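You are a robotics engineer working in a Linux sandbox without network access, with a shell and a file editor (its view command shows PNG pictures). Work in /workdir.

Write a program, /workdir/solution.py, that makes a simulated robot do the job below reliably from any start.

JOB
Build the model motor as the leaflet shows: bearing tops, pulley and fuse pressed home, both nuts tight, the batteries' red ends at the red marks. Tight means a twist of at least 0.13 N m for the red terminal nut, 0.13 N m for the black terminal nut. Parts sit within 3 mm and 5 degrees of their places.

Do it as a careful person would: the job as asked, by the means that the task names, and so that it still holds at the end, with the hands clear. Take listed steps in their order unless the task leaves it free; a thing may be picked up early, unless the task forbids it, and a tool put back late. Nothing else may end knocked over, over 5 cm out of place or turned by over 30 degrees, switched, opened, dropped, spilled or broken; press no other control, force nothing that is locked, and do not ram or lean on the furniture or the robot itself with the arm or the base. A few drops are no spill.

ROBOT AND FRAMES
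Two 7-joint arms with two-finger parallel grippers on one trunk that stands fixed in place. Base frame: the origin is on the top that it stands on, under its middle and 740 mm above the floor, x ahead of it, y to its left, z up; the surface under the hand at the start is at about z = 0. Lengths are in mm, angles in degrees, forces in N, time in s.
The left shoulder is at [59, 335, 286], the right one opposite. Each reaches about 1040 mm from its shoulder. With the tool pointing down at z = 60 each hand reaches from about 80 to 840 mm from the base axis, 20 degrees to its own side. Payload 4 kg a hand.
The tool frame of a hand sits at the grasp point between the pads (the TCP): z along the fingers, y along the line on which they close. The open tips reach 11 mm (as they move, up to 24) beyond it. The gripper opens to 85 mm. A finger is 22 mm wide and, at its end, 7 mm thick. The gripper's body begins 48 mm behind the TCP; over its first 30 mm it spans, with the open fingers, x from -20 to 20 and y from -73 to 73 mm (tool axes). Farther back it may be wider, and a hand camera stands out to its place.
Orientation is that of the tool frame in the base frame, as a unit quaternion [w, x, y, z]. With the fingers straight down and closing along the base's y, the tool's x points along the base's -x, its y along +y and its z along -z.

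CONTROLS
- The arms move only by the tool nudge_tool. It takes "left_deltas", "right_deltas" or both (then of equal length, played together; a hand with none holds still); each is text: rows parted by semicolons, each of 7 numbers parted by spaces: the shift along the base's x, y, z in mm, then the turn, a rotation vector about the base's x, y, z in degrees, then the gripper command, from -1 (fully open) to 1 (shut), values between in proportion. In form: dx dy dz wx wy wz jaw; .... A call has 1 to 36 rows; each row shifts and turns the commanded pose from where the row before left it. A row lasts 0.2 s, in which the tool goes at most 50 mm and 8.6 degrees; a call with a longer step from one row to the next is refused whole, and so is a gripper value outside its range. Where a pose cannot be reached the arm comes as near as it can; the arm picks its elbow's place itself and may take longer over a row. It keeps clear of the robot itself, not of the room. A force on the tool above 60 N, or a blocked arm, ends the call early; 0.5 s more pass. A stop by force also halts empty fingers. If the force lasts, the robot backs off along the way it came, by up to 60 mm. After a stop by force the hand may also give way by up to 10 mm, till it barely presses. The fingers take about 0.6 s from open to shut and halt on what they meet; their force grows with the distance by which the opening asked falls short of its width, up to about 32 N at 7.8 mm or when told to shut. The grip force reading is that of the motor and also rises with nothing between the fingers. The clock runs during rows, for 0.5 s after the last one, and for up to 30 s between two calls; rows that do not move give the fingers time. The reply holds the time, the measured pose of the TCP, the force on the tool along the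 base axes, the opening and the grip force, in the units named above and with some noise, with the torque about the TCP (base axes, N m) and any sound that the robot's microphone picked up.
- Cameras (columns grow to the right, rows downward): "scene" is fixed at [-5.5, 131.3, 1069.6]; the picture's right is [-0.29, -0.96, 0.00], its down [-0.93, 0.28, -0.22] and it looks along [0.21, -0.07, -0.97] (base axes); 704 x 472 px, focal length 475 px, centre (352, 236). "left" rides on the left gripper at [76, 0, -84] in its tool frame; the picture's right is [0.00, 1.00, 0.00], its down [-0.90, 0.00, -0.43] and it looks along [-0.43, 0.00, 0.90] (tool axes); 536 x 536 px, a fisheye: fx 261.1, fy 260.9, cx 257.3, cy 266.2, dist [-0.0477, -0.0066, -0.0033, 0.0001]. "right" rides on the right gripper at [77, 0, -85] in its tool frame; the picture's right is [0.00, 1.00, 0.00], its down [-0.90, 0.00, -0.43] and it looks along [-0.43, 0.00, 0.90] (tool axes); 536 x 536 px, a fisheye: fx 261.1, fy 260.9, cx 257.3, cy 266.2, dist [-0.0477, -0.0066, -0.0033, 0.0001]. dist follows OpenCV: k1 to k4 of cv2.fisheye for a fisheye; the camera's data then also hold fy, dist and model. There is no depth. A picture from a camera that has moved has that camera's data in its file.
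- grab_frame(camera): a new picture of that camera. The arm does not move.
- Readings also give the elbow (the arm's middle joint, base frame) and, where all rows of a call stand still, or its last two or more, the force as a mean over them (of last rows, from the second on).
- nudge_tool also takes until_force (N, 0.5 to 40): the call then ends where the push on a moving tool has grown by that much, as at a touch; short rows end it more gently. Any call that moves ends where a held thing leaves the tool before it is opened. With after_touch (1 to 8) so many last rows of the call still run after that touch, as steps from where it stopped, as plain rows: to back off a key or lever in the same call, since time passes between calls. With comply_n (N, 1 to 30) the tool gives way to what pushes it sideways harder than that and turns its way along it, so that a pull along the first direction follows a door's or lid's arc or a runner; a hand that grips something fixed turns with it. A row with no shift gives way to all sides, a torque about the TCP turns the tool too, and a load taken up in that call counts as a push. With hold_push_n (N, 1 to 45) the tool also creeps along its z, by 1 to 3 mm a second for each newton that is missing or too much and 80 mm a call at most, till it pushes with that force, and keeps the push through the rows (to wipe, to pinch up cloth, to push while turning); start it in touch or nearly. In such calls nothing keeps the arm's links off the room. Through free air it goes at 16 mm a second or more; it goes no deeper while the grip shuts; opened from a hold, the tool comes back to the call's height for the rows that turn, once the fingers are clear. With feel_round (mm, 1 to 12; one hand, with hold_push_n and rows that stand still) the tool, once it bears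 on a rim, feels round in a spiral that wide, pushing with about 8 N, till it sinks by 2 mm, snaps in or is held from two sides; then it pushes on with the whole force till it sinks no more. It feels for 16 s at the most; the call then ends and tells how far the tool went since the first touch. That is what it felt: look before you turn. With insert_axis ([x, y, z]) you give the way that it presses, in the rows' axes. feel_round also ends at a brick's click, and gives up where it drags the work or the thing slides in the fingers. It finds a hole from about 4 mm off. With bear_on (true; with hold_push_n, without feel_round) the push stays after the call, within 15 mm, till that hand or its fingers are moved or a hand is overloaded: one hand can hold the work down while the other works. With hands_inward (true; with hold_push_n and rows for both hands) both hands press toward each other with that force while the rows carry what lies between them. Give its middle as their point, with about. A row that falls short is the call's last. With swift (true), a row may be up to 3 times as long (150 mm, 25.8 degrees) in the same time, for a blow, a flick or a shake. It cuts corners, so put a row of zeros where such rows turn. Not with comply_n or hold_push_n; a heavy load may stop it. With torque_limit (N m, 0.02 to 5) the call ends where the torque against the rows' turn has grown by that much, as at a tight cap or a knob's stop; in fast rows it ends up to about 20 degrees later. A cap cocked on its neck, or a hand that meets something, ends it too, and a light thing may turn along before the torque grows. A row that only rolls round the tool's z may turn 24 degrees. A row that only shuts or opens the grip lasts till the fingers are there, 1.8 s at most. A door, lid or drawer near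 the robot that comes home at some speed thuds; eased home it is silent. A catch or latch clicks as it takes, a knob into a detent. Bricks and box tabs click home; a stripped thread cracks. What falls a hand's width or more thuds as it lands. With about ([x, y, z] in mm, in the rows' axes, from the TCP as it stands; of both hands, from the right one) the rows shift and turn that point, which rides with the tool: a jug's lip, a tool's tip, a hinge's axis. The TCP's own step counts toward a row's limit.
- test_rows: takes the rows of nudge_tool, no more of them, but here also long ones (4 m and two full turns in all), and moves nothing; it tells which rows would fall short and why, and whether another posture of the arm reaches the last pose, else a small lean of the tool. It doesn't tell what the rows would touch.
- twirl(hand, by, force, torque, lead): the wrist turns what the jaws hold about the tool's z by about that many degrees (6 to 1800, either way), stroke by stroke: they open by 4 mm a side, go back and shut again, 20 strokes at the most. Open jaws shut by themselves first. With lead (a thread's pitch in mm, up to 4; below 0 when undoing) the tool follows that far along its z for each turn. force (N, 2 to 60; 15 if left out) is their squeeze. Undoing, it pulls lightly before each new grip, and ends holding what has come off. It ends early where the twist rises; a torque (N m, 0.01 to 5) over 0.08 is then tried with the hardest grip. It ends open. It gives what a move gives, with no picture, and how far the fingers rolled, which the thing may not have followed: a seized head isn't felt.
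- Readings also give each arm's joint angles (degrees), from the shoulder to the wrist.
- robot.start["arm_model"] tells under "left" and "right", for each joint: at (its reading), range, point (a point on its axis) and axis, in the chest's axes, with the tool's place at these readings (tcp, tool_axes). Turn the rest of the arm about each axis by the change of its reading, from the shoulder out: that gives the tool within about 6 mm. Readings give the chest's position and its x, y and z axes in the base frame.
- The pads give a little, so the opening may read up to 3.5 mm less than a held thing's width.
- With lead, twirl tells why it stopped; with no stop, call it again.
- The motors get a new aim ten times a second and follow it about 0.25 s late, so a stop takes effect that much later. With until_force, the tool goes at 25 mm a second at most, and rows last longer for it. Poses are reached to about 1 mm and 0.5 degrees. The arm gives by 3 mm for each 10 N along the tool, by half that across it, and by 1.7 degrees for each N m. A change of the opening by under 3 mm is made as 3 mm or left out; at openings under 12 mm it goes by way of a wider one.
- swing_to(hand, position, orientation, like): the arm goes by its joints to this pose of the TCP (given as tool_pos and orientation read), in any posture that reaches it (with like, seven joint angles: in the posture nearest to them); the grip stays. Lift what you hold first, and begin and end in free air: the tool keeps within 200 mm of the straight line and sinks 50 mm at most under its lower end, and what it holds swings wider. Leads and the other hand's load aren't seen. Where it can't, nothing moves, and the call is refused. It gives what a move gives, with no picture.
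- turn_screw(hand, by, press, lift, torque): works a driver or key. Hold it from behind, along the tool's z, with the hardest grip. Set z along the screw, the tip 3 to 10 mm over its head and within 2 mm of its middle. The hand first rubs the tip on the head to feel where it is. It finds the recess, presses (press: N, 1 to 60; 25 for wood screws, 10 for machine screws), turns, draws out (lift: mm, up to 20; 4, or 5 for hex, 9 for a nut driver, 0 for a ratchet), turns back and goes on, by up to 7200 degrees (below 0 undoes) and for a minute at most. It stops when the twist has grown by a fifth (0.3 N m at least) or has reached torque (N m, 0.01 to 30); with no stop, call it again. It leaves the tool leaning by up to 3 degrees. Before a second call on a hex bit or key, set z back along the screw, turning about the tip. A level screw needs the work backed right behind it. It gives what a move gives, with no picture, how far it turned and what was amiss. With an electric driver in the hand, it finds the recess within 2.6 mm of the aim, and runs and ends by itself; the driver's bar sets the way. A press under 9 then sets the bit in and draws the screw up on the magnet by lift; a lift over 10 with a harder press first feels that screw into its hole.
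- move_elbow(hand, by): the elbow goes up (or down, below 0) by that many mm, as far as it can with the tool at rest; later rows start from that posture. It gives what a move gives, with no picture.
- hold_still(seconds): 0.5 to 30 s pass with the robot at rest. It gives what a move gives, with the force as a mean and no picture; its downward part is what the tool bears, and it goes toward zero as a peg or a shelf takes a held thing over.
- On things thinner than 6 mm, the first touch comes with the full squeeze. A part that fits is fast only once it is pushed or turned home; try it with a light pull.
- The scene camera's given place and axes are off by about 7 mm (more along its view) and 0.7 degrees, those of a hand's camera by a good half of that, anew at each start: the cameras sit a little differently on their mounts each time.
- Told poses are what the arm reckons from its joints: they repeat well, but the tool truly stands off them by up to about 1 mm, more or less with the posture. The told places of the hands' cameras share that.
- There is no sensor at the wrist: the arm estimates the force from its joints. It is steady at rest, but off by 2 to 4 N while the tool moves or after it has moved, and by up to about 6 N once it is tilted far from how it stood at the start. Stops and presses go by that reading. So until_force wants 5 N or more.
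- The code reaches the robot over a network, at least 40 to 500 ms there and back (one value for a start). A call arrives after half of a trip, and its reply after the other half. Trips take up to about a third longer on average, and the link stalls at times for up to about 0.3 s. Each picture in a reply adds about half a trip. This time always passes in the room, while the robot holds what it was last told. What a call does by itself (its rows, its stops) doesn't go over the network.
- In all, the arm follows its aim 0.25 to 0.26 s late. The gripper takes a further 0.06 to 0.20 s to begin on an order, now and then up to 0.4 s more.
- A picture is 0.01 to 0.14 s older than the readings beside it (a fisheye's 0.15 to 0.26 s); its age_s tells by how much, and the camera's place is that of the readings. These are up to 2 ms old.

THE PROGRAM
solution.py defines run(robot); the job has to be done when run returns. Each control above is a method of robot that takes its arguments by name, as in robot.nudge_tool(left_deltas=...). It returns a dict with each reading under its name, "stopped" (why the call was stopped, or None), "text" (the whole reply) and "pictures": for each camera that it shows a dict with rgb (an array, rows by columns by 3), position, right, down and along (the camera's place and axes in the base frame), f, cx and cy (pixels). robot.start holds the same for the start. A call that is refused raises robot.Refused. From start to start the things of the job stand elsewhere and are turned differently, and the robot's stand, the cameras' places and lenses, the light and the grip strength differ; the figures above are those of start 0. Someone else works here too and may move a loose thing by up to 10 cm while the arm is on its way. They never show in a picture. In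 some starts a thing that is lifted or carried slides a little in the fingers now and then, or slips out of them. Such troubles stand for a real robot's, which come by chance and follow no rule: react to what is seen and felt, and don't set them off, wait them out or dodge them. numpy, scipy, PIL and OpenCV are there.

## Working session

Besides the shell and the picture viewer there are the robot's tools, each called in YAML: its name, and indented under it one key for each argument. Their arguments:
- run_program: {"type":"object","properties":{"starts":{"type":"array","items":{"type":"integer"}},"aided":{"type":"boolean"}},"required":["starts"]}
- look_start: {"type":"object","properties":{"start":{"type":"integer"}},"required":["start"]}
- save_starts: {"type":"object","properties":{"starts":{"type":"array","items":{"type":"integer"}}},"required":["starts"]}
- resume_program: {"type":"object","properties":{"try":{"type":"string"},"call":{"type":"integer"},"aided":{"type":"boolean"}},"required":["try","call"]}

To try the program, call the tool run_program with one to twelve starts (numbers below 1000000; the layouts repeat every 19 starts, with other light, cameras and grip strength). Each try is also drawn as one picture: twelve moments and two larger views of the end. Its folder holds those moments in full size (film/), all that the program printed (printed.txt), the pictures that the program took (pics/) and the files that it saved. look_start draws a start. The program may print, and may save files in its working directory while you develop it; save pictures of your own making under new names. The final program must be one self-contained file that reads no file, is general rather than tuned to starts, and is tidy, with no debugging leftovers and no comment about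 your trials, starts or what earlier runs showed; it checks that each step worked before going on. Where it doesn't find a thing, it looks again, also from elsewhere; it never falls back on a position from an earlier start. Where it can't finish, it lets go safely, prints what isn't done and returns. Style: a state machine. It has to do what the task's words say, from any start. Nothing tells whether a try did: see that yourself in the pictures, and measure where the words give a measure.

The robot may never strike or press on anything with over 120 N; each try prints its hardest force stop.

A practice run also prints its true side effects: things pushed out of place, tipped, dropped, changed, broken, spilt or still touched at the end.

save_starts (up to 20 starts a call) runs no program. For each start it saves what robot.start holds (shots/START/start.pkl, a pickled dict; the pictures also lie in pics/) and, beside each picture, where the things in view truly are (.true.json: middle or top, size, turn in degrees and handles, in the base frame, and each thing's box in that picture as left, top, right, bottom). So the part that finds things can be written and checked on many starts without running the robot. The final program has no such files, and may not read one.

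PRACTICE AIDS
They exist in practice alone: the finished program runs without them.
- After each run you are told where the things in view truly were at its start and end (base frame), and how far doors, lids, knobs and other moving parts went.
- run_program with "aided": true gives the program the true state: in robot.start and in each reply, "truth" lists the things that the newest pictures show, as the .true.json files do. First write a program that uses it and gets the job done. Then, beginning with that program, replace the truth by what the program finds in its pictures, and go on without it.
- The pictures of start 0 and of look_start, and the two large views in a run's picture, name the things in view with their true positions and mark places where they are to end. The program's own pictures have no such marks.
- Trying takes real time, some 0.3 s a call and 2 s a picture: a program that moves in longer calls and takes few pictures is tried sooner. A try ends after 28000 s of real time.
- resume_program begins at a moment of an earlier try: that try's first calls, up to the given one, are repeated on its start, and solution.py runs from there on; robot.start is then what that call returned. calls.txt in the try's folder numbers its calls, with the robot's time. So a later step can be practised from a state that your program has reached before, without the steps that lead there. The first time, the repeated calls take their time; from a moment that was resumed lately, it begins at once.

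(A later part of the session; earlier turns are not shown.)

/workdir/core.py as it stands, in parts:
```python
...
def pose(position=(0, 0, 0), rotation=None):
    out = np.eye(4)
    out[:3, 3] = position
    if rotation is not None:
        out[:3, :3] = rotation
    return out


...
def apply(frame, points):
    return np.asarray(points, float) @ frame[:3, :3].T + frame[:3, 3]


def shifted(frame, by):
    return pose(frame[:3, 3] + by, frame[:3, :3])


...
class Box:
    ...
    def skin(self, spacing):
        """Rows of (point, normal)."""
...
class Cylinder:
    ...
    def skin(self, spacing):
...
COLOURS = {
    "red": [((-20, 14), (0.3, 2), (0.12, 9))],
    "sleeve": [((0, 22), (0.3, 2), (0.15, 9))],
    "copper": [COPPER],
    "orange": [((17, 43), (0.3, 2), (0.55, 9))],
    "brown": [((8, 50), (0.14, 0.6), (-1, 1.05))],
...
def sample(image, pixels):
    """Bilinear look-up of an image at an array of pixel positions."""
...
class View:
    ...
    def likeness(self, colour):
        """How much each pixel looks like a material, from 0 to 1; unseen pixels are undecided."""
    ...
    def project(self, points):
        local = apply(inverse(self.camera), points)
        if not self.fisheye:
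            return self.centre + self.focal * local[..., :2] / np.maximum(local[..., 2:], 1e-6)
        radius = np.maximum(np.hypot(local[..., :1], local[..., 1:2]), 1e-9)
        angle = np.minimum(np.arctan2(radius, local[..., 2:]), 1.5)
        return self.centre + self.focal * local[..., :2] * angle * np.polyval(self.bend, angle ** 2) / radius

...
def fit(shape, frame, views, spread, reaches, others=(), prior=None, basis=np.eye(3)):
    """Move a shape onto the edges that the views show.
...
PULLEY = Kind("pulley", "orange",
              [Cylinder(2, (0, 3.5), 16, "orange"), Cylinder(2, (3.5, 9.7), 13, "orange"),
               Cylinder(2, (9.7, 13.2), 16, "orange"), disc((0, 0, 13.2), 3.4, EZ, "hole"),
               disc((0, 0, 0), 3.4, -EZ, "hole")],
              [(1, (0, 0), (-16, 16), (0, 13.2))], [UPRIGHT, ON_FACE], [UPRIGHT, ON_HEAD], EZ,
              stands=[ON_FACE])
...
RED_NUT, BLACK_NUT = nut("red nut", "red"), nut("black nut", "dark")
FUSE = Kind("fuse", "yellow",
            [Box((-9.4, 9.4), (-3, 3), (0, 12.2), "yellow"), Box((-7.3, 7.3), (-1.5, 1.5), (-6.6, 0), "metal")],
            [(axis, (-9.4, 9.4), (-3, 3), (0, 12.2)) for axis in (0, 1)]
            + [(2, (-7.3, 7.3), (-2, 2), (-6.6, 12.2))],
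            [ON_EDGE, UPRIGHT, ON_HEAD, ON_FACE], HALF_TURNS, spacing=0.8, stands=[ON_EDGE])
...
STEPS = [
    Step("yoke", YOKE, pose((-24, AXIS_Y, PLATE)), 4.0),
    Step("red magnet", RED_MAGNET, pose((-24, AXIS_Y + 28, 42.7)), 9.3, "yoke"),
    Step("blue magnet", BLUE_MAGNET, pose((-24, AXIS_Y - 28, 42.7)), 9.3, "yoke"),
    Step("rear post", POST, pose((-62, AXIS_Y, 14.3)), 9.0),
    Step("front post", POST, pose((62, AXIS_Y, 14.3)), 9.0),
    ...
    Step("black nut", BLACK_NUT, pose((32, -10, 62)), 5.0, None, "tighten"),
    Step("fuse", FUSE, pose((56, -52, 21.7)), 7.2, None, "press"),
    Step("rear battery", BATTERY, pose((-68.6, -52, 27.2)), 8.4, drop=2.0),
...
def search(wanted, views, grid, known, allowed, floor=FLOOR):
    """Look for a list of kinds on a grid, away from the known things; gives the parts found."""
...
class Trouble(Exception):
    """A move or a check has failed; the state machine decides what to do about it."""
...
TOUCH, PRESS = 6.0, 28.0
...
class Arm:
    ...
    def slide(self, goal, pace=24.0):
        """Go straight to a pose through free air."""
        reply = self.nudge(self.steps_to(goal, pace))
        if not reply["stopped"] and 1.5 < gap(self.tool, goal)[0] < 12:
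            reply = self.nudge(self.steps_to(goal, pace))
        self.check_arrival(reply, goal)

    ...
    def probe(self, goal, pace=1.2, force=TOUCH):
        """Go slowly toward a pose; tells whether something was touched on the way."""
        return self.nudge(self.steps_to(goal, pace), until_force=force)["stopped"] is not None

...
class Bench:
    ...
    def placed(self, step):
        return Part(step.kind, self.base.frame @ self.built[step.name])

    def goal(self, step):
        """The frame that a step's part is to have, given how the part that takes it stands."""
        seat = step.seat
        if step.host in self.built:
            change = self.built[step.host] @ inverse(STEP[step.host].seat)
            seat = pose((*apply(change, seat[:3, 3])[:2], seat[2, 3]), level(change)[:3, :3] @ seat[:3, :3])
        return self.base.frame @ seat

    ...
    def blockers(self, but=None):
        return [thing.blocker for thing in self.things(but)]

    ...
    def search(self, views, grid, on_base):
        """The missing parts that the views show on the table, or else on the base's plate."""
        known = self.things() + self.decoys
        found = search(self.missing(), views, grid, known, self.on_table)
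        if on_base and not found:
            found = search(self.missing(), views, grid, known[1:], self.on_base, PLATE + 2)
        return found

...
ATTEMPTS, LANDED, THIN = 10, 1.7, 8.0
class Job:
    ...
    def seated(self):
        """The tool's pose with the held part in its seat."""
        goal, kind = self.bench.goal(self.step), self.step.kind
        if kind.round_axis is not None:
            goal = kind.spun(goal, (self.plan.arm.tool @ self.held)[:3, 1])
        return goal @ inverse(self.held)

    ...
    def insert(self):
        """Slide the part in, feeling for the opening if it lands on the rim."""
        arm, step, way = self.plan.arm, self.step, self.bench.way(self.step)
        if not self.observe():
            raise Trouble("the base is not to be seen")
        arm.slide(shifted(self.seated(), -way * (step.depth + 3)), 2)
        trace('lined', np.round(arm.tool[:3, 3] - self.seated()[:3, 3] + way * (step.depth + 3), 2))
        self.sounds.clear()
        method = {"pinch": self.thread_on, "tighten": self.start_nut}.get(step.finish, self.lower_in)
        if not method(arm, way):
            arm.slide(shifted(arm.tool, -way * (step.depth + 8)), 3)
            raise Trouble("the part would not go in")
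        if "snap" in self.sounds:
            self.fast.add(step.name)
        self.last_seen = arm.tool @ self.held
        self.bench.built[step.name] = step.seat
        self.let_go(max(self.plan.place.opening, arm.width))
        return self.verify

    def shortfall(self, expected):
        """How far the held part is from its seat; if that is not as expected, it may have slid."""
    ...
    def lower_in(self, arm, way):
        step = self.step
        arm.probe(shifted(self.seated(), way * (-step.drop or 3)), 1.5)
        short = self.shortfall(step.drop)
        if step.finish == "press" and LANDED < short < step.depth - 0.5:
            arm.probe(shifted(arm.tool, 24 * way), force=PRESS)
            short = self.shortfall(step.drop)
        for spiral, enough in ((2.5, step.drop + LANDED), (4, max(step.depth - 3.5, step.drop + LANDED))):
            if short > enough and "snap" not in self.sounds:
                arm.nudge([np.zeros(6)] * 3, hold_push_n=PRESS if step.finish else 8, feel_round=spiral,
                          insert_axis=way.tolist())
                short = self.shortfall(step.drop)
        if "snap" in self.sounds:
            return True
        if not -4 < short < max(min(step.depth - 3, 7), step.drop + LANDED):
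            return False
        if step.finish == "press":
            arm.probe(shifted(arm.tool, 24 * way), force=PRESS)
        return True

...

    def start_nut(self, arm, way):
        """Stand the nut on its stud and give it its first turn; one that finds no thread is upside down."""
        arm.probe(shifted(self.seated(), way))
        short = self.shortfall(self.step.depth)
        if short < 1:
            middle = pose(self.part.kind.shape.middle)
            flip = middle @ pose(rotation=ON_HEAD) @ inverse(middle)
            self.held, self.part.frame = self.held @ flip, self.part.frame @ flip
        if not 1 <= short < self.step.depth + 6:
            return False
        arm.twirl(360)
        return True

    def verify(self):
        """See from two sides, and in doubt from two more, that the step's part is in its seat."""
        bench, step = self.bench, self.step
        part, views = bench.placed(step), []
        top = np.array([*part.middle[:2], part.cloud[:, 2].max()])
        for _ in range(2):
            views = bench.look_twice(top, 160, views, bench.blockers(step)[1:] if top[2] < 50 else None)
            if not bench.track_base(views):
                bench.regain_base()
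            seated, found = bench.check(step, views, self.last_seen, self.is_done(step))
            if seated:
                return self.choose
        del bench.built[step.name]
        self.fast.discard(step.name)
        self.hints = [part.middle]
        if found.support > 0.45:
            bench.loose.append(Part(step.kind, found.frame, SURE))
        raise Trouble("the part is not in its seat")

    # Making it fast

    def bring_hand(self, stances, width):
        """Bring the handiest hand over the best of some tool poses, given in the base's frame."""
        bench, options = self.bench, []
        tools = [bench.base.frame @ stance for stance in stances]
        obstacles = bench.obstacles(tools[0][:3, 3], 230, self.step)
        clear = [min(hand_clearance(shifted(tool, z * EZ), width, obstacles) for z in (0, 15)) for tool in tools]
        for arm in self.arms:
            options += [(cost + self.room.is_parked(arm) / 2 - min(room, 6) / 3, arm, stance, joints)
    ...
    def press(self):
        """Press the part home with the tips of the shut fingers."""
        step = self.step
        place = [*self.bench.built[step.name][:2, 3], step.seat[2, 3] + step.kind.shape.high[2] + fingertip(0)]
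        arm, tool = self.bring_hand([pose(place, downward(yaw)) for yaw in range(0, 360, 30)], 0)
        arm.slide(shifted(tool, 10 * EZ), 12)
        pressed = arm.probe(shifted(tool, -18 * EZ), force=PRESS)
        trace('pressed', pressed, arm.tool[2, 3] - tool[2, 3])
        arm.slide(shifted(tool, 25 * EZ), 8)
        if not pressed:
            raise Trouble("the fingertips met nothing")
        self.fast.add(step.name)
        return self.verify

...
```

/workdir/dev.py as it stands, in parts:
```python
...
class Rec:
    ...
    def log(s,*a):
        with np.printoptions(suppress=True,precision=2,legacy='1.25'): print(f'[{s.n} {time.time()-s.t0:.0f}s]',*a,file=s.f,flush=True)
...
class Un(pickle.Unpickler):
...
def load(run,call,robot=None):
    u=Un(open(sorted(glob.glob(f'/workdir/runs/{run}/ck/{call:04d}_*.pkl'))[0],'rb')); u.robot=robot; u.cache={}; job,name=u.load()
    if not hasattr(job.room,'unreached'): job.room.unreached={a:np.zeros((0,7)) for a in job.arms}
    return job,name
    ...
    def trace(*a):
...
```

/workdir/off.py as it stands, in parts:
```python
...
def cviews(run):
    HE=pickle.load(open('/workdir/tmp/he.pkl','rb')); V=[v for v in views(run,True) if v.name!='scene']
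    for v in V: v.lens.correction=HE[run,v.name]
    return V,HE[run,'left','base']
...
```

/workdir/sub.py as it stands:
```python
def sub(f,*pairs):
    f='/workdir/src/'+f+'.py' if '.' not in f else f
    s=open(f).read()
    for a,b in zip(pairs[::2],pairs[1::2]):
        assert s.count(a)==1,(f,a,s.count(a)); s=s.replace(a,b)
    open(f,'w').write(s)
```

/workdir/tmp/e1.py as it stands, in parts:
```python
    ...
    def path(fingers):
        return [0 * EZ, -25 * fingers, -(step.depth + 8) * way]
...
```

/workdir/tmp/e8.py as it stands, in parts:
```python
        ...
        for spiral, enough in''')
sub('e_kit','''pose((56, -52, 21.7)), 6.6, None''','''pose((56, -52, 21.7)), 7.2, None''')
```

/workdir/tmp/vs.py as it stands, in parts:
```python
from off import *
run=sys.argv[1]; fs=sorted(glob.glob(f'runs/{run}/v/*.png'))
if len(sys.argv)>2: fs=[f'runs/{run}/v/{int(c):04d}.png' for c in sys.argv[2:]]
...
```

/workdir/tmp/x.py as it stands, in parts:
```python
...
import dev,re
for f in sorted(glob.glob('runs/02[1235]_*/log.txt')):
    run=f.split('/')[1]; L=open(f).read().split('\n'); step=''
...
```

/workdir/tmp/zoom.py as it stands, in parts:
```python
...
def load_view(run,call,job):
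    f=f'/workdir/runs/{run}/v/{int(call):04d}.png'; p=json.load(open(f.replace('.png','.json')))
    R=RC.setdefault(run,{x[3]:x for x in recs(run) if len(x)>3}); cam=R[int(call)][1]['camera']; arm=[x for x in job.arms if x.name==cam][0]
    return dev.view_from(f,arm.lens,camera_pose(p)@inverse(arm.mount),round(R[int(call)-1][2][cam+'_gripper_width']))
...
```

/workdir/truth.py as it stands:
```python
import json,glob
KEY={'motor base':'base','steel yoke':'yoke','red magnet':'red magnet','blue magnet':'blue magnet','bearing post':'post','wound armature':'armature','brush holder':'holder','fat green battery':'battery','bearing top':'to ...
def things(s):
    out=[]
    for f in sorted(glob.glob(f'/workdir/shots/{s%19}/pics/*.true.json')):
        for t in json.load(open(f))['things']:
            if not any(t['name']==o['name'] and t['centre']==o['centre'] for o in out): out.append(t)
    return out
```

```bash
cd /workdir && cat > tmp/e11.py <<'EOF'
import sys; sys.path.insert(0,'/workdir')
from sub import sub
sub('k_job','''        if step.finish == "press" and LANDED < short < step.depth - 0.5:
            arm.probe(shifted(arm.tool, 24 * way), force=PRESS)
            short = self.shortfall(step.drop)
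''','',
'''        method = {"pinch": self.thread_on, "tighten": self.start_nut}.get(step.finish, self.lower_in)
        if not method(arm, way):''','''        methods = {PULLEY: self.thread_on, RED_NUT: self.start_nut, BLACK_NUT: self.start_nut, FUSE: self.plug_in}
        if not methods.get(step.kind, self.lower_in)(arm, way):''',
'''    def start_nut(self, arm, way):''','''    def plug_in(self, arm, way):
        """Feel for the fuse's slot with light touches, and push only where the blades sink below its rim."""
        step, rim = self.step, self.step.depth - 0.5
        offsets = [(0, y) for y in (0, 1.3, -1.3, 0.3, 2.4, -2.4, -0.7)]
        for offset in offsets + [(x, y) for y in (0.5, -0.8, 1.8, -2) for x in (1.4, -1.4)]:
            line = shifted(self.seated(), self.bench.base.frame[:3, :2] @ offset)
            arm.slide(shifted(line, -way * (step.depth + 3)), 2)
            arm.probe(shifted(line, -way * 1.5), 1.5)
            short = self.shortfall(step.depth)
            trace('plug', offset, np.round((arm.tool[:3, 3] - self.seated()[:3, 3]) @ self.bench.base.frame[:3, :3], 2))
            if short < rim - 1 or "snap" in self.sounds:
                arm.probe(shifted(arm.tool, 24 * way), force=PRESS)
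                return "snap" in self.sounds or abs(self.shortfall(0)) < LANDED
            rim = max(rim, min(short, step.depth + 1))
            arm.slide(shifted(arm.tool, -way * 3), 2)
        return False

    def start_nut(self, arm, way):''',
'''        if not pressed:
            raise Trouble("the fingertips met nothing")
''','''        if not pressed:
            self.unbuild()
            raise Trouble("the fingertips met nothing")
''',
'''        del bench.built[step.name]
        self.fast.discard(step.name)
        self.hints = [part.middle]
        if found.support > 0.45:''','''        self.unbuild()
        if found.support > 0.45:''',
'''    # Making it fast
''','''    def unbuild(self):
        """Count the step's part as missing, and likely to lie near its seat."""
        self.hints = [self.bench.placed(self.step).middle]
        del self.bench.built[self.step.name]
        self.fast.discard(self.step.name)

    # Making it fast
''')
sub('e_kit','''pose((56, -52, 21.7)), 7.2, None''','''pose((56, -52, 21.7)), 6.6, None''')
EOF
python tmp/e11.py; cat tmp/zoom.py | head -20; cat > tmp/ck.py <<'EOF'
from off import *
sys.path.insert(0,'/workdir/tmp')
from zoom import load_view
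import dev,re,collections
def share(found):
    v=[sample(c.view.likeness(n),c.view.project(apply(found.frame,c.skin[c.skin_colour==n]))) for c in found.contours for n in set(c.skin_colour)&set(COLOURS)]
    return float(np.concatenate(v).mean()) if v else 0
P=collections.defaultdict(list); N=collections.defaultdict(list)
for f in sorted(glob.glob(sys.argv[1]+'/log.txt')):
    run=f.split('/')[1]; pics=sorted(int(os.path.basename(p)[:4]) for p in glob.glob(f'runs/{run}/v/*.png')); a=None
    for l in open(f):
        c=l.split()[0][1:]
        if '== verify' in l: a=int(c)
        if '== choose' in l and a is not None:
            job,_=dev.load(run,int(c)); b=job.bench; V=[load_view(run,p,job) for p in pics if a<p<=int(c)]; a=None
            if job.step.name not in b.built: continue
            st=job.step; fd=fit(st.kind.shape,b.placed(st).frame,V,(0.6,0.6,0.15,0.3,0.3,1),(2,1.5),b.blockers(st)); P[st.name].append((round(fd.support,2),round(share(fd),2)))
            for nx in STEPS[STEPS.index(st)+1:][:1]:
                if nx.name in b.built: continue
                fd=fit(nx.kind.shape,b.goal(nx),V,(0.6,0.6,0.15,0.3,0.3,1),(5,3,2,1.5),b.blockers(nx),basis=b.base.frame[:3,:3]); N[nx.name].append((round(fd.support,2),round(share(fd),2)))
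for s in STEPS:
    p=np.array(P[s.name]); n=np.array(N[s.name] or [(0,0)])
    print(f'{s.name:24s} n={len(p)} sup',np.sort(p[:,0])[:3],'col',np.sort(p[:,1])[:4],'| empty sup',np.sort(n[:,0])[::-1][:3],'col',np.sort(n[:,1])[::-1][:3],'prod',np.sort(p.prod(1))[:2].round(2),n.prod(1).max().round(2))
EOF
timeout 570 ./py tmp/ck.py 'runs/02[356]_*'
```

```text
from off import *
import dev,json
def load_view(run,call,job):
    f=f'/workdir/runs/{run}/v/{int(call):04d}.png'; p=json.load(open(f.replace('.png','.json')))
    R=RC.setdefault(run,{x[3]:x for x in recs(run) if len(x)>3}); cam=R[int(call)][1]['camera']; arm=[x for x in job.arms if x.name==cam][0]
    return dev.view_from(f,arm.lens,camera_pose(p)@inverse(arm.mount),round(R[int(call)-1][2][cam+'_gripper_width']))
RC={}
def job_at(run,call):
    cks=sorted(int(os.path.basename(f)[:4]) for f in glob.glob(f'/workdir/runs/{run}/ck/*.pkl'))
    return dev.load(run,min([c for c in cks if c>=call] or cks[-1:]))[0]
if __name__=='__main__':
    run=sys.argv[1]; c=np.array(eval(sys.argv[2]),float); w=float(sys.argv[3]); ims=[]
    for a in sys.argv[4:]:
        call=int(a.rstrip('m')); job=job_at(run,call); v=load_view(run,call,job)
        ims.append(label(crop(v,[b[:2] for b in job.bench.blockers()] if a[-1]=='m' else [],apply(job.bench.base.frame,c),w,450),a))
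    save('tmp/a.png',sheet(ims,min(3,len(ims))))Traceback (most recent call last):
  File "/workdir/tmp/ck.py", line 12, in <module>
    c=l.split()[0][1:]
      ~~~~~~~~~^^^
IndexError: list index out of range
```

```bash
cd /workdir && sed -i 's/c=l.split()\[0\]\[1:\]/c=(l.split() or [""])[0][1:]/' tmp/ck.py && timeout 570 ./py tmp/ck.py 'runs/02[356]_*'
```

```text
yoke                     n=19 sup [0.58 0.58 0.59] col [0.75 0.8  0.86 0.87] | empty sup [0] col [0] prod [0.48 0.5 ] 0
red magnet               n=19 sup [0.59 0.59 0.61] col [0.96 0.96 0.97 0.97] | empty sup [0.4  0.39 0.36] col [0. 0. 0.] prod [0.58 0.59] 0.0
blue magnet              n=19 sup [0.61 0.63 0.63] col [0.86 0.89 0.91 0.91] | empty sup [0.53 0.48 0.47] col [0. 0. 0.] prod [0.56 0.59] 0.0
rear post                n=19 sup [0.46 0.5  0.51] col [0.46 0.46 0.48 0.48] | empty sup [0.21 0.21 0.2 ] col [0. 0. 0.] prod [0.22 0.28] 0.0
front post               n=18 sup [0.49 0.51 0.54] col [0.45 0.49 0.52 0.58] | empty sup [0.22 0.2  0.2 ] col [0.03 0.02 0.02] prod [0.29 0.3 ] 0.0
armature                 n=18 sup [0.62 0.64 0.65] col [0.74 0.84 0.84 0.84] | empty sup [0.29 0.22 0.22] col [0.48 0.48 0.48] prod [0.52 0.53] 0.14
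rear bearing top         n=18 sup [0.78 0.79 0.82] col [0.46 0.97 0.98 0.98] | empty sup [0.39 0.36 0.35] col [0.36 0.36 0.36] prod [0.41 0.78] 0.09
front bearing top        n=18 sup [0.8  0.82 0.83] col [0.6  0.62 0.96 0.97] | empty sup [0.28 0.23 0.22] col [0.19 0.18 0.15] prod [0.53 0.58] 0.04
pulley                   n=36 sup [0.55 0.56 0.57] col [0.73 0.77 0.78 0.78] | empty sup [0.22 0.22 0.21] col [0.03 0.03 0.02] prod [0.46 0.5 ] 0.0
red side brush holder    n=18 sup [0.55 0.61 0.62] col [0.9  0.91 0.91 0.91] | empty sup [0.4  0.33 0.33] col [0.5  0.41 0.4 ] prod [0.51 0.57] 0.16
black side brush holder  n=18 sup [0.57 0.62 0.66] col [0.89 0.9  0.9  0.91] | empty sup [0.34 0.32 0.3 ] col [0.44 0.38 0.37] prod [0.54 0.59] 0.13
red nut                  n=36 sup [0.62 0.65 0.65] col [0.91 0.92 0.93 0.94] | empty sup [0.29 0.25 0.24] col [0.04 0.03 0.03] prod [0.59 0.61] 0.01
black nut                n=34 sup [0.51 0.52 0.53] col [0.7  0.77 0.77 0.77] | empty sup [0.38 0.36 0.34] col [0.37 0.33 0.31] prod [0.38 0.42] 0.1
fuse                     n=17 sup [0.46 0.6  0.6 ] col [0.01 0.55 0.65 0.65] | empty sup [0.64 0.63 0.62] col [0. 0. 0.] prod [0.   0.39] 0.0
rear battery             n=16 sup [0.72 0.72 0.73] col [0.83 0.83 0.83 0.84] | empty sup [0.4  0.38 0.37] col [0.12 0.06 0.06] prod [0.61 0.61] 0.04
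front battery            n=16 sup [0.64 0.68 0.69] col [0.81 0.81 0.82 0.82] | empty sup [0.45 0.43 0.43] col [0. 0. 0.] prod [0.52 0.56] 0.0
```

```bash
cd /workdir && cat > tmp/x.py <<'EOF'
import re,glob
out=[]
for f in sorted(glob.glob('runs/02[2356]_*/log.txt')):
    st=''
    for l in open(f):
        m=re.search(r'== (\w+)',l)
        if m: st=m[1]
        m=re.search(r'check (.*) \[\((.*)\)\] ',l)
        if m:
            fits=[tuple(map(float,x.split(','))) for x in m[2].split('), (')]
            s=max([x for x in fits if x[1]<2.6],default=(0,0))[0]
            b=max(fits[0][0]*1.15,0)
            out.append((s,m[1],st,f[5:16],l.split()[0],fits))
for o in sorted(out)[:22]: print(o)
EOF
python tmp/x.py
```

```text
(0.38, 'fuse', 'verify', '023_start40', '[1009', [(0.26, 0.5), (0.55, 5.0), (0.38, 0.5)])
(0.42, 'fuse', 'verify', '026_start71', '[779', [(0.42, 1.1), (0.51, 5.5), (0.38, 1.3)])
(0.43, 'fuse', 'verify', '023_start40', '[1066', [(0.35, 0.5), (0.56, 4.1), (0.43, 1.7)])
(0.43, 'fuse', 'verify', '023_start40', '[999', [(0.41, 1.1), (0.48, 4.9), (0.43, 1.8)])
(0.49, 'front post', 'verify', '023_start39', '[294', [(0.49, 0.3), (0.48, 2.2), (0.46, 2.5)])
(0.5, 'fuse', 'verify', '023_start40', '[1056', [(0.5, 0.3), (0.61, 3.7), (0.49, 1.0)])
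(0.5, 'rear post', 'verify', '025_start74', '[240', [(0.46, 0.2), (0.5, 2.1), (0.5, 2.1)])
(0.51, 'black nut', 'verify', '026_start71', '[710', [(0.32, 0.8), (0.5, 0.7), (0.51, 0.7)])
(0.51, 'front post', 'verify', '023_start43', '[353', [(0.51, 0.4), (0.51, 1.1), (0.51, 1.0)])
(0.52, 'black nut', 'verify', '022_start25', '[803', [(0.34, 0.3), (0.52, 0.4), (0.52, 0.4)])
(0.52, 'pulley', 'verify', '022_start22', '[569', [(0.52, 0.6), (0.52, 1.1), (0.26, 2.6)])
(0.52, 'rear post', 'verify', '026_start60', '[275', [(0.5, 0.5), (0.52, 1.6), (0.53, 2.8)])
(0.53, 'black nut', 'verify', '022_start22', '[872', [(0.51, 0.1), (0.53, 0.8), (0.53, 0.5)])
(0.53, 'black nut', 'verify', '026_start65', '[814', [(0.38, 1.3), (0.52, 0.4), (0.53, 0.5)])
(0.53, 'rear post', 'verify', '022_start22', '[285', [(0.53, 0.2), (0.56, 3.1), (0.57, 4.5)])
(0.53, 'rear post', 'verify', '022_start36', '[255', [(0.5, 0.1), (0.53, 1.9), (0.53, 2.1)])
(0.54, 'black nut', 'verify', '026_start70', '[836', [(0.53, 0.2), (0.53, 0.7), (0.54, 0.9)])
(0.54, 'blue magnet', 'verify', '025_start57', '[265', [(0.54, 1.0), (0.67, 3.0), (0.61, 4.2)])
(0.54, 'rear post', 'verify', '023_start39', '[257', [(0.54, 0.6), (0.6, 3.2), (0.58, 2.8)])
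(0.54, 'rear post', 'verify', '026_start69', '[239', [(0.5, 0.2), (0.54, 2.3), (0.53, 2.5)])
(0.55, 'black nut', 'verify', '026_start71', '[730', [(0.55, 0.2), (0.53, 1.1), (0.55, 0.5)])
(0.55, 'blue magnet', 'verify', '023_start40', '[227', [(0.55, 0.5), (0.59, 2.7), (0.58, 3.7)])
```

```bash
cd /workdir && cat solution.py && wc -l src/*.py && cat src/i_bench.py && cat tmp/ck.py
```

```text
import sys; sys.path[:0]=['/workdir','/workdir/tmp']; import dev, exp_fuse
def run(robot): dev.main(robot, resume=('026_start71',756), state=exp_fuse.fn)
   100 src/a_geom.py
    97 src/b_kin.py
   225 src/c_shape.py
   266 src/d_view.py
   205 src/e_kit.py
   246 src/f_search.py
   187 src/g_arm.py
   187 src/h_room.py
   259 src/i_bench.py
   212 src/j_grasp.py
   547 src/k_job.py
  2531 total


# ---------------------------------------------------------------------------
# What is known of the things on the table, and the looks that keep it up to date
# ---------------------------------------------------------------------------

CLUTTER_HEIGHT, SEATED = 12.0, 2.6
LOOKING = [downward(yaw, lean) for yaw in range(0, 360, 30) for lean in (0, 12, 30)]
ALL_ROUND = [downward(yaw, lean) @ turn(EX, roll) for yaw in range(0, 360, 30)
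             for lean, roll in ((0, 0), (12, 0), (35, 0), (10, 25), (10, -25))]


def around(point, reach, cell=3):
    return Grid(np.asarray(point) - reach, np.asarray(point) + reach, cell)


def level(frame):
    return pose((*frame[:2, 3], 0), turn(EZ, heading(frame[:3, 0])))


class Bench:
    """The base with what is built on it, the loose parts, and the other things in the way."""

    def __init__(self, room):
        self.room = room
        self.base, self.loose, self.built = None, [], {}
        self.views, self.decoys = [], []
        self.ground = Grid((-30, -1000), (640, 760), 3)
        self.rough = np.ones(self.ground.size, bool)
        self.fixtures = NOTHING

    def placed(self, step):
        return Part(step.kind, self.base.frame @ self.built[step.name])

    def goal(self, step):
        """The frame that a step's part is to have, given how the part that takes it stands."""
        seat = step.seat
        if step.host in self.built:
            change = self.built[step.host] @ inverse(STEP[step.host].seat)
            seat = pose((*apply(change, seat[:3, 3])[:2], seat[2, 3]), level(change)[:3, :3] @ seat[:3, :3])
        return self.base.frame @ seat

    def way(self, step):
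        return self.base.frame[:3, :3] @ step.way

    def is_pinned(self, step):
        """Whether a later step's part has been built over the seat of this one."""
        lifted = Part(step.kind, shifted(self.goal(step), 8 * EZ))
        return any(self.placed(later).share_in(lifted) > 0
                   for later in STEPS[STEPS.index(step) + 1:] if later.name in self.built)

    def things(self, but=None):
        """The base and all parts; but may name one of them, or a step, to be left out."""
        return ([thing for thing in (self.base, *self.loose) if thing is not None and thing is not but]
                + [self.placed(step) for step in STEPS if step.name in self.built and step is not but])

    def blockers(self, but=None):
        return [thing.blocker for thing in self.things(but)]

    def missing(self):
        wanted = [step.kind for step in STEPS if step.name not in self.built]
        for part in self.loose:
            if part.kind in wanted:
                wanted.remove(part.kind)
        return wanted

    def obstacles(self, point, reach, but=None):
        """Points on all solid things that a hand working at a point could meet."""
        points = np.vstack([self.fixtures] + [thing.cloud for thing in self.things(but)])
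        distances = np.linalg.norm(points - point, axis=1)
        points = points[(distances < reach) & (points[:, 2] > 0.2 * distances - 10)]
        points = points[np.argsort(-points[:, 2])]
        return points[np.unique(np.round(points / 2).astype(int) @ (1 << 24, 1 << 12, 1), return_index=True)[1]]

    def clutter(self, view, point):
        """Points on the rims, nests and cloths that a view shows round a point."""
        points = around(point, 60, 1.5).points(CLUTTER_HEIGHT - 4).reshape(-1, 3)
        points = points[sample(view.roughness, view.project(points)) > 0.06]
        behind = view.at_height(view.project(points), TABLE)
        points = points[view.sees(behind, [(thing.kind.shape, thing.frame, 2.5) for thing in self.things()])]
        return np.vstack([points * (1, 1, 0) + EZ * z for z in (CLUTTER_HEIGHT - 5, CLUTTER_HEIGHT)])

    def on_table(self, point):
        return self.room.leeway(point) > 0 and np.hypot(*(self.room.fixed[:, :2] - point[:2]).T).min() > 35

    def on_base(self, point):
        return (np.abs(apply(inverse(self.base.frame), point))[:2] < BASE.shape.high[:2]).all()

    # Looking

    def look_at(self, point, distance, arms=None, rotations=LOOKING, unlike=(), others=None):
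        """Take a picture of a point with an empty hand, if possible from another side than the
        given views and not from behind the others; None if no hand can."""
        point = np.asarray(point, float)
        obstacles = self.obstacles(point, 400)
        options = []
        for arm in (arm for arm in arms or self.room.arms if not len(arm.load)):
            for cost, tool, joints in self.room.viewpoints(arm, point, distance, rotations):
                camera = tool @ arm.mount
                turned = min((gap(camera, v.camera)[1] for v in unlike), default=0)
                aside = min((slope(unit(camera[:3, 3] - point), unit(v.eye - point)) for v in unlike), default=0)
                cost += self.room.is_parked(arm) - min(turned, 70) / 15 - min(aside, 25) / 7
                cost += 5 * any(shape.hides(*(apply(inverse(frame), p) for p in (camera[:3, 3], [point])), 3)[0]
                                for shape, frame, _ in others or ())
                options.append((cost, arm, tool, joints))
        options.sort(key=lambda option: option[0])
        clear = (o for o in options if hand_clearance(o[2], FULL_OPENING, obstacles) > 15)
        for _, arm, tool, joints in itertools.islice(clear, 5):
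            with suppress(Refusal):
                self.room.rise(arm)
                arm.open_to(FULL_OPENING)
                self.room.travel(arm, tool, joints)
                return arm.look()
        return None

    def look_twice(self, point, distance=170, earlier=(), others=None):
        """Pictures of a point from two more sides, added to the earlier ones."""
        views = list(earlier)
        for _ in range(2):
            views += filter(None, [self.look_at(point, distance, unlike=views, others=others)])
        if not views:
            raise Refusal("no camera can be brought there")
        return views

    def sweep(self, places, distance=260):
        """Add pictures of those of the places that are on the table to the views."""
        for x, y in places:
            if self.room.sides[0] + 110 < y < self.room.sides[1] - 110:
                self.views = self.views[-27:] + list(filter(None, [self.look_at((x, y, 0), distance)]))

    # The base

    def find_base(self, views):
        """Search the views, one at a time, for the base; tells whether it was found."""
        grid, found = Grid((60, -600), (540, 600), 8), []
        for place in itertools.islice(filter(self.on_table, spots(BASE, views, grid, TABLE)), 3):
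            for view in best_views(views, place, 80, 2):
                found += [locate_base(view, frame) for frame in guesses(BASE, [view], place, TABLE)]
        trace('find_base', [(round(f.support, 2), np.round(f.frame[:3, 3])) for f in found])
        best = max(found, key=lambda f: f.support, default=None)
        if best is None or best.support < 0.35:
            return False
        self.base = Part(BASE, level(best.frame))
        return True

    def track_base(self, views, others=()):
        """Refit the base in new views; tells whether it still stands about where it did."""
        others = [*others, *self.blockers(self.base)]
        for doubt in (2.5, 8):
            found = fit(BASE.shape, self.base.frame, views, (doubt, doubt, 1, 0.3, 0.3, doubt),
                        reaches(views, self.base.middle, doubt), others, level(self.base.frame))
            trace('base', round(found.support, 2), np.round(found.frame[:3, 3] - self.base.frame[:3, 3], 2), round(found.frame[2, 3], 1))
            if found.support > (0.4 if gap(found.frame, self.base.frame)[0] < 1.5 else 0.5):
                self.base.frame = found.frame
                return True
        return False

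    def regain_base(self):
        """Find the base again after it has been moved."""
        views = self.look_twice(self.base.middle, 260)
        if not (self.find_base(views) and self.track_base(self.look_twice(self.base.middle, 200))):
            raise Trouble("the base is not to be seen")

    def calibrate(self, arm):
        """Learn how an arm's camera sits by looking at the base from several sides."""
        views = []
        for _ in range(9):
            view = self.look_at(apply(self.base.frame, EZ * PLATE), 185, [arm], ALL_ROUND, views)
            if view is not None and locate_base(view, self.base.frame).support < 0.4:
                before = self.base.frame
                if self.find_base([view]) and gap(before, self.base.frame)[0] > 8:
                    views, self.views = [view], []
            elif view is not None:
                views.append(view)
            frame = calibrate(arm.lens, views, self.base.frame) if len(views) >= 5 else None
            if frame is not None:
                self.base.frame, arm.calibrated = frame, True
                self.views += views
                return
        raise Trouble(f"the {arm.name} camera could not be calibrated on the base")

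    # The loose parts

    def search(self, views, grid, on_base):
        """The missing parts that the views show on the table, or else on the base's plate."""
        known = self.things() + self.decoys
        found = search(self.missing(), views, grid, known, self.on_table)
        if on_base and not found:
            found = search(self.missing(), views, grid, known[1:], self.on_base, PLATE + 2)
        return found

    def seek(self, on_base=False):
        """Search the views for the parts that are still missing."""
        while self.missing() and self.views:
            found = self.search(self.views, self.ground, on_base)
            self.loose += found
            if not found:
                break

    def examine(self, part):
        """Look closely at a doubtful part from two sides, and keep what is found there."""
        self.loose.remove(part)
        with suppress(Refusal):
            views = self.look_twice(part.middle)
            for thing in self.search(views, around(part.middle, 130), self.on_base(part.middle)):
                if np.linalg.norm(thing.middle - part.middle) < 25 and thing.score > 0.5:
                    thing.score = max(thing.score, SURE)
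                if thing.score >= SURE:
                    self.loose.append(thing)
        if not any(thing.overlaps(part) for thing in self.loose):
            self.decoys.append(part)

    def map_ground(self):
        """Note where the table is not known to be bare, and the stands that the armature lies on."""
        rough, weights = self.ground.mosaic(self.views, 3, lambda v: np.float32(v.roughness > 0.035))
        table = self.ground.mosaic(self.views, 0, lambda v: v.likeness("table"))[0]
        self.rough = (rough > 0.25) | (weights < 0.02) | (table < 0.4)
        for part in self.loose:
            if part.kind is ARMATURE and ARMATURE.foot(part.frame) > 7:
                self.fixtures = apply(pose(part.frame[:3, 3], level(part.frame)[:3, :3]), STANDS.cloud)

    def free_spots(self, part, count=3):
        """Places on bare ground, well apart, where a part may be set down; the handiest first."""
        taken = self.rough.copy()
        for points in [self.fixtures] + [thing.cloud for thing in self.things()]:
            taken[self.ground.cells(points)] = True
        room = cv2.distanceTransform(np.uint8(~taken), cv2.DIST_L2, 5) * self.ground.cell - part.kind.shape.radius
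        points = self.ground.points(TABLE)
        merit = np.where(room > 8, np.minimum(room, 45) - np.hypot(points[..., 0] - 300, 0.4 * points[..., 1]) / 6, -np.inf)
        found = []
        while len(found) < count and np.isfinite(merit.max()):
            found.append(points.reshape(-1, 3)[merit.argmax()])
            merit[np.linalg.norm(points - found[-1], axis=2) < 130] = -np.inf
        return found

    # The built parts

    def check(self, step, views, last_seen, finished):
        """Measure a part that should be in its seat; gives whether it is, and the best fit.

        A part that is not yet finished may stand short of its seat."""
        kind, way, others = step.kind, self.way(step), self.blockers(step)
        goal = self.goal(step)
        last_seen, slack = kind.nearest(last_seen, goal), 0.0 if finished else 6.0
        marks = corners(kind.shape.low, kind.shape.high)

        def error(frame):
            misses = apply(kind.nearest(frame, goal), marks) - apply(goal, marks)
            return np.linalg.norm(misses + way * np.clip(-misses.mean(0) @ way, 0, slack), axis=1).max()
        fits = [fit(kind.shape, start, views, spread, (5, 3, 2, 1.5), others, basis=self.base.frame[:3, :3])
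                for start, spread in ((goal, (0.6, 0.6, 0.15, 0.3, 0.3, 1)), (last_seen, (2, 2, 2, 2, 2, 3)),
                                      (shifted(goal, -4 * way), (2, 2, 2, 2, 2, 3)))]
        possible = [f for f in fits[1:] if (f.frame - goal)[:3] @ (*kind.shape.middle, 1) @ way < 1.5]
        best = max([fits[0], *possible], key=lambda f: f.support * (1.15 if f is fits[0] else 1))
        trace('check', step.name, [(round(f.support, 2), round(error(f.frame), 1)) for f in fits], np.round(apply(inverse(self.base.frame), kind.nearest(best.frame, goal)[:3, 3]) - step.seat[:3, 3], 1))
        seated = best.support > 0.35 and error(best.frame) < SEATED
        if seated:
            self.built[step.name] = inverse(self.base.frame) @ kind.nearest(best.frame, goal)
        return seated, best
from off import *
sys.path.insert(0,'/workdir/tmp')
from zoom import load_view
import dev,re,collections
def share(found):
    v=[sample(c.view.likeness(n),c.view.project(apply(found.frame,c.skin[c.skin_colour==n]))) for c in found.contours for n in set(c.skin_colour)&set(COLOURS)]
    return float(np.concatenate(v).mean()) if v else 0
P=collections.defaultdict(list); N=collections.defaultdict(list)
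for f in sorted(glob.glob(sys.argv[1]+'/log.txt')):
    run=f.split('/')[1]; pics=sorted(int(os.path.basename(p)[:4]) for p in glob.glob(f'runs/{run}/v/*.png')); a=None
    for l in open(f):
        c=(l.split() or [""])[0][1:]
        if '== verify' in l: a=int(c)
        if '== choose' in l and a is not None:
            job,_=dev.load(run,int(c)); b=job.bench; V=[load_view(run,p,job) for p in pics if a<p<=int(c)]; a=None
            if job.step.name not in b.built: continue
            st=job.step; fd=fit(st.kind.shape,b.placed(st).frame,V,(0.6,0.6,0.15,0.3,0.3,1),(2,1.5),b.blockers(st)); P[st.name].append((round(fd.support,2),round(share(fd),2)))
            for nx in STEPS[STEPS.index(st)+1:][:1]:
                if nx.name in b.built: continue
                fd=fit(nx.kind.shape,b.goal(nx),V,(0.6,0.6,0.15,0.3,0.3,1),(5,3,2,1.5),b.blockers(nx),basis=b.base.frame[:3,:3]); N[nx.name].append((round(fd.support,2),round(share(fd),2)))
for s in STEPS:
    p=np.array(P[s.name]); n=np.array(N[s.name] or [(0,0)])
    print(f'{s.name:24s} n={len(p)} sup',np.sort(p[:,0])[:3],'col',np.sort(p[:,1])[:4],'| empty sup',np.sort(n[:,0])[::-1][:3],'col',np.sort(n[:,1])[::-1][:3],'prod',np.sort(p.prod(1))[:2].round(2),n.prod(1).max().round(2))
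```

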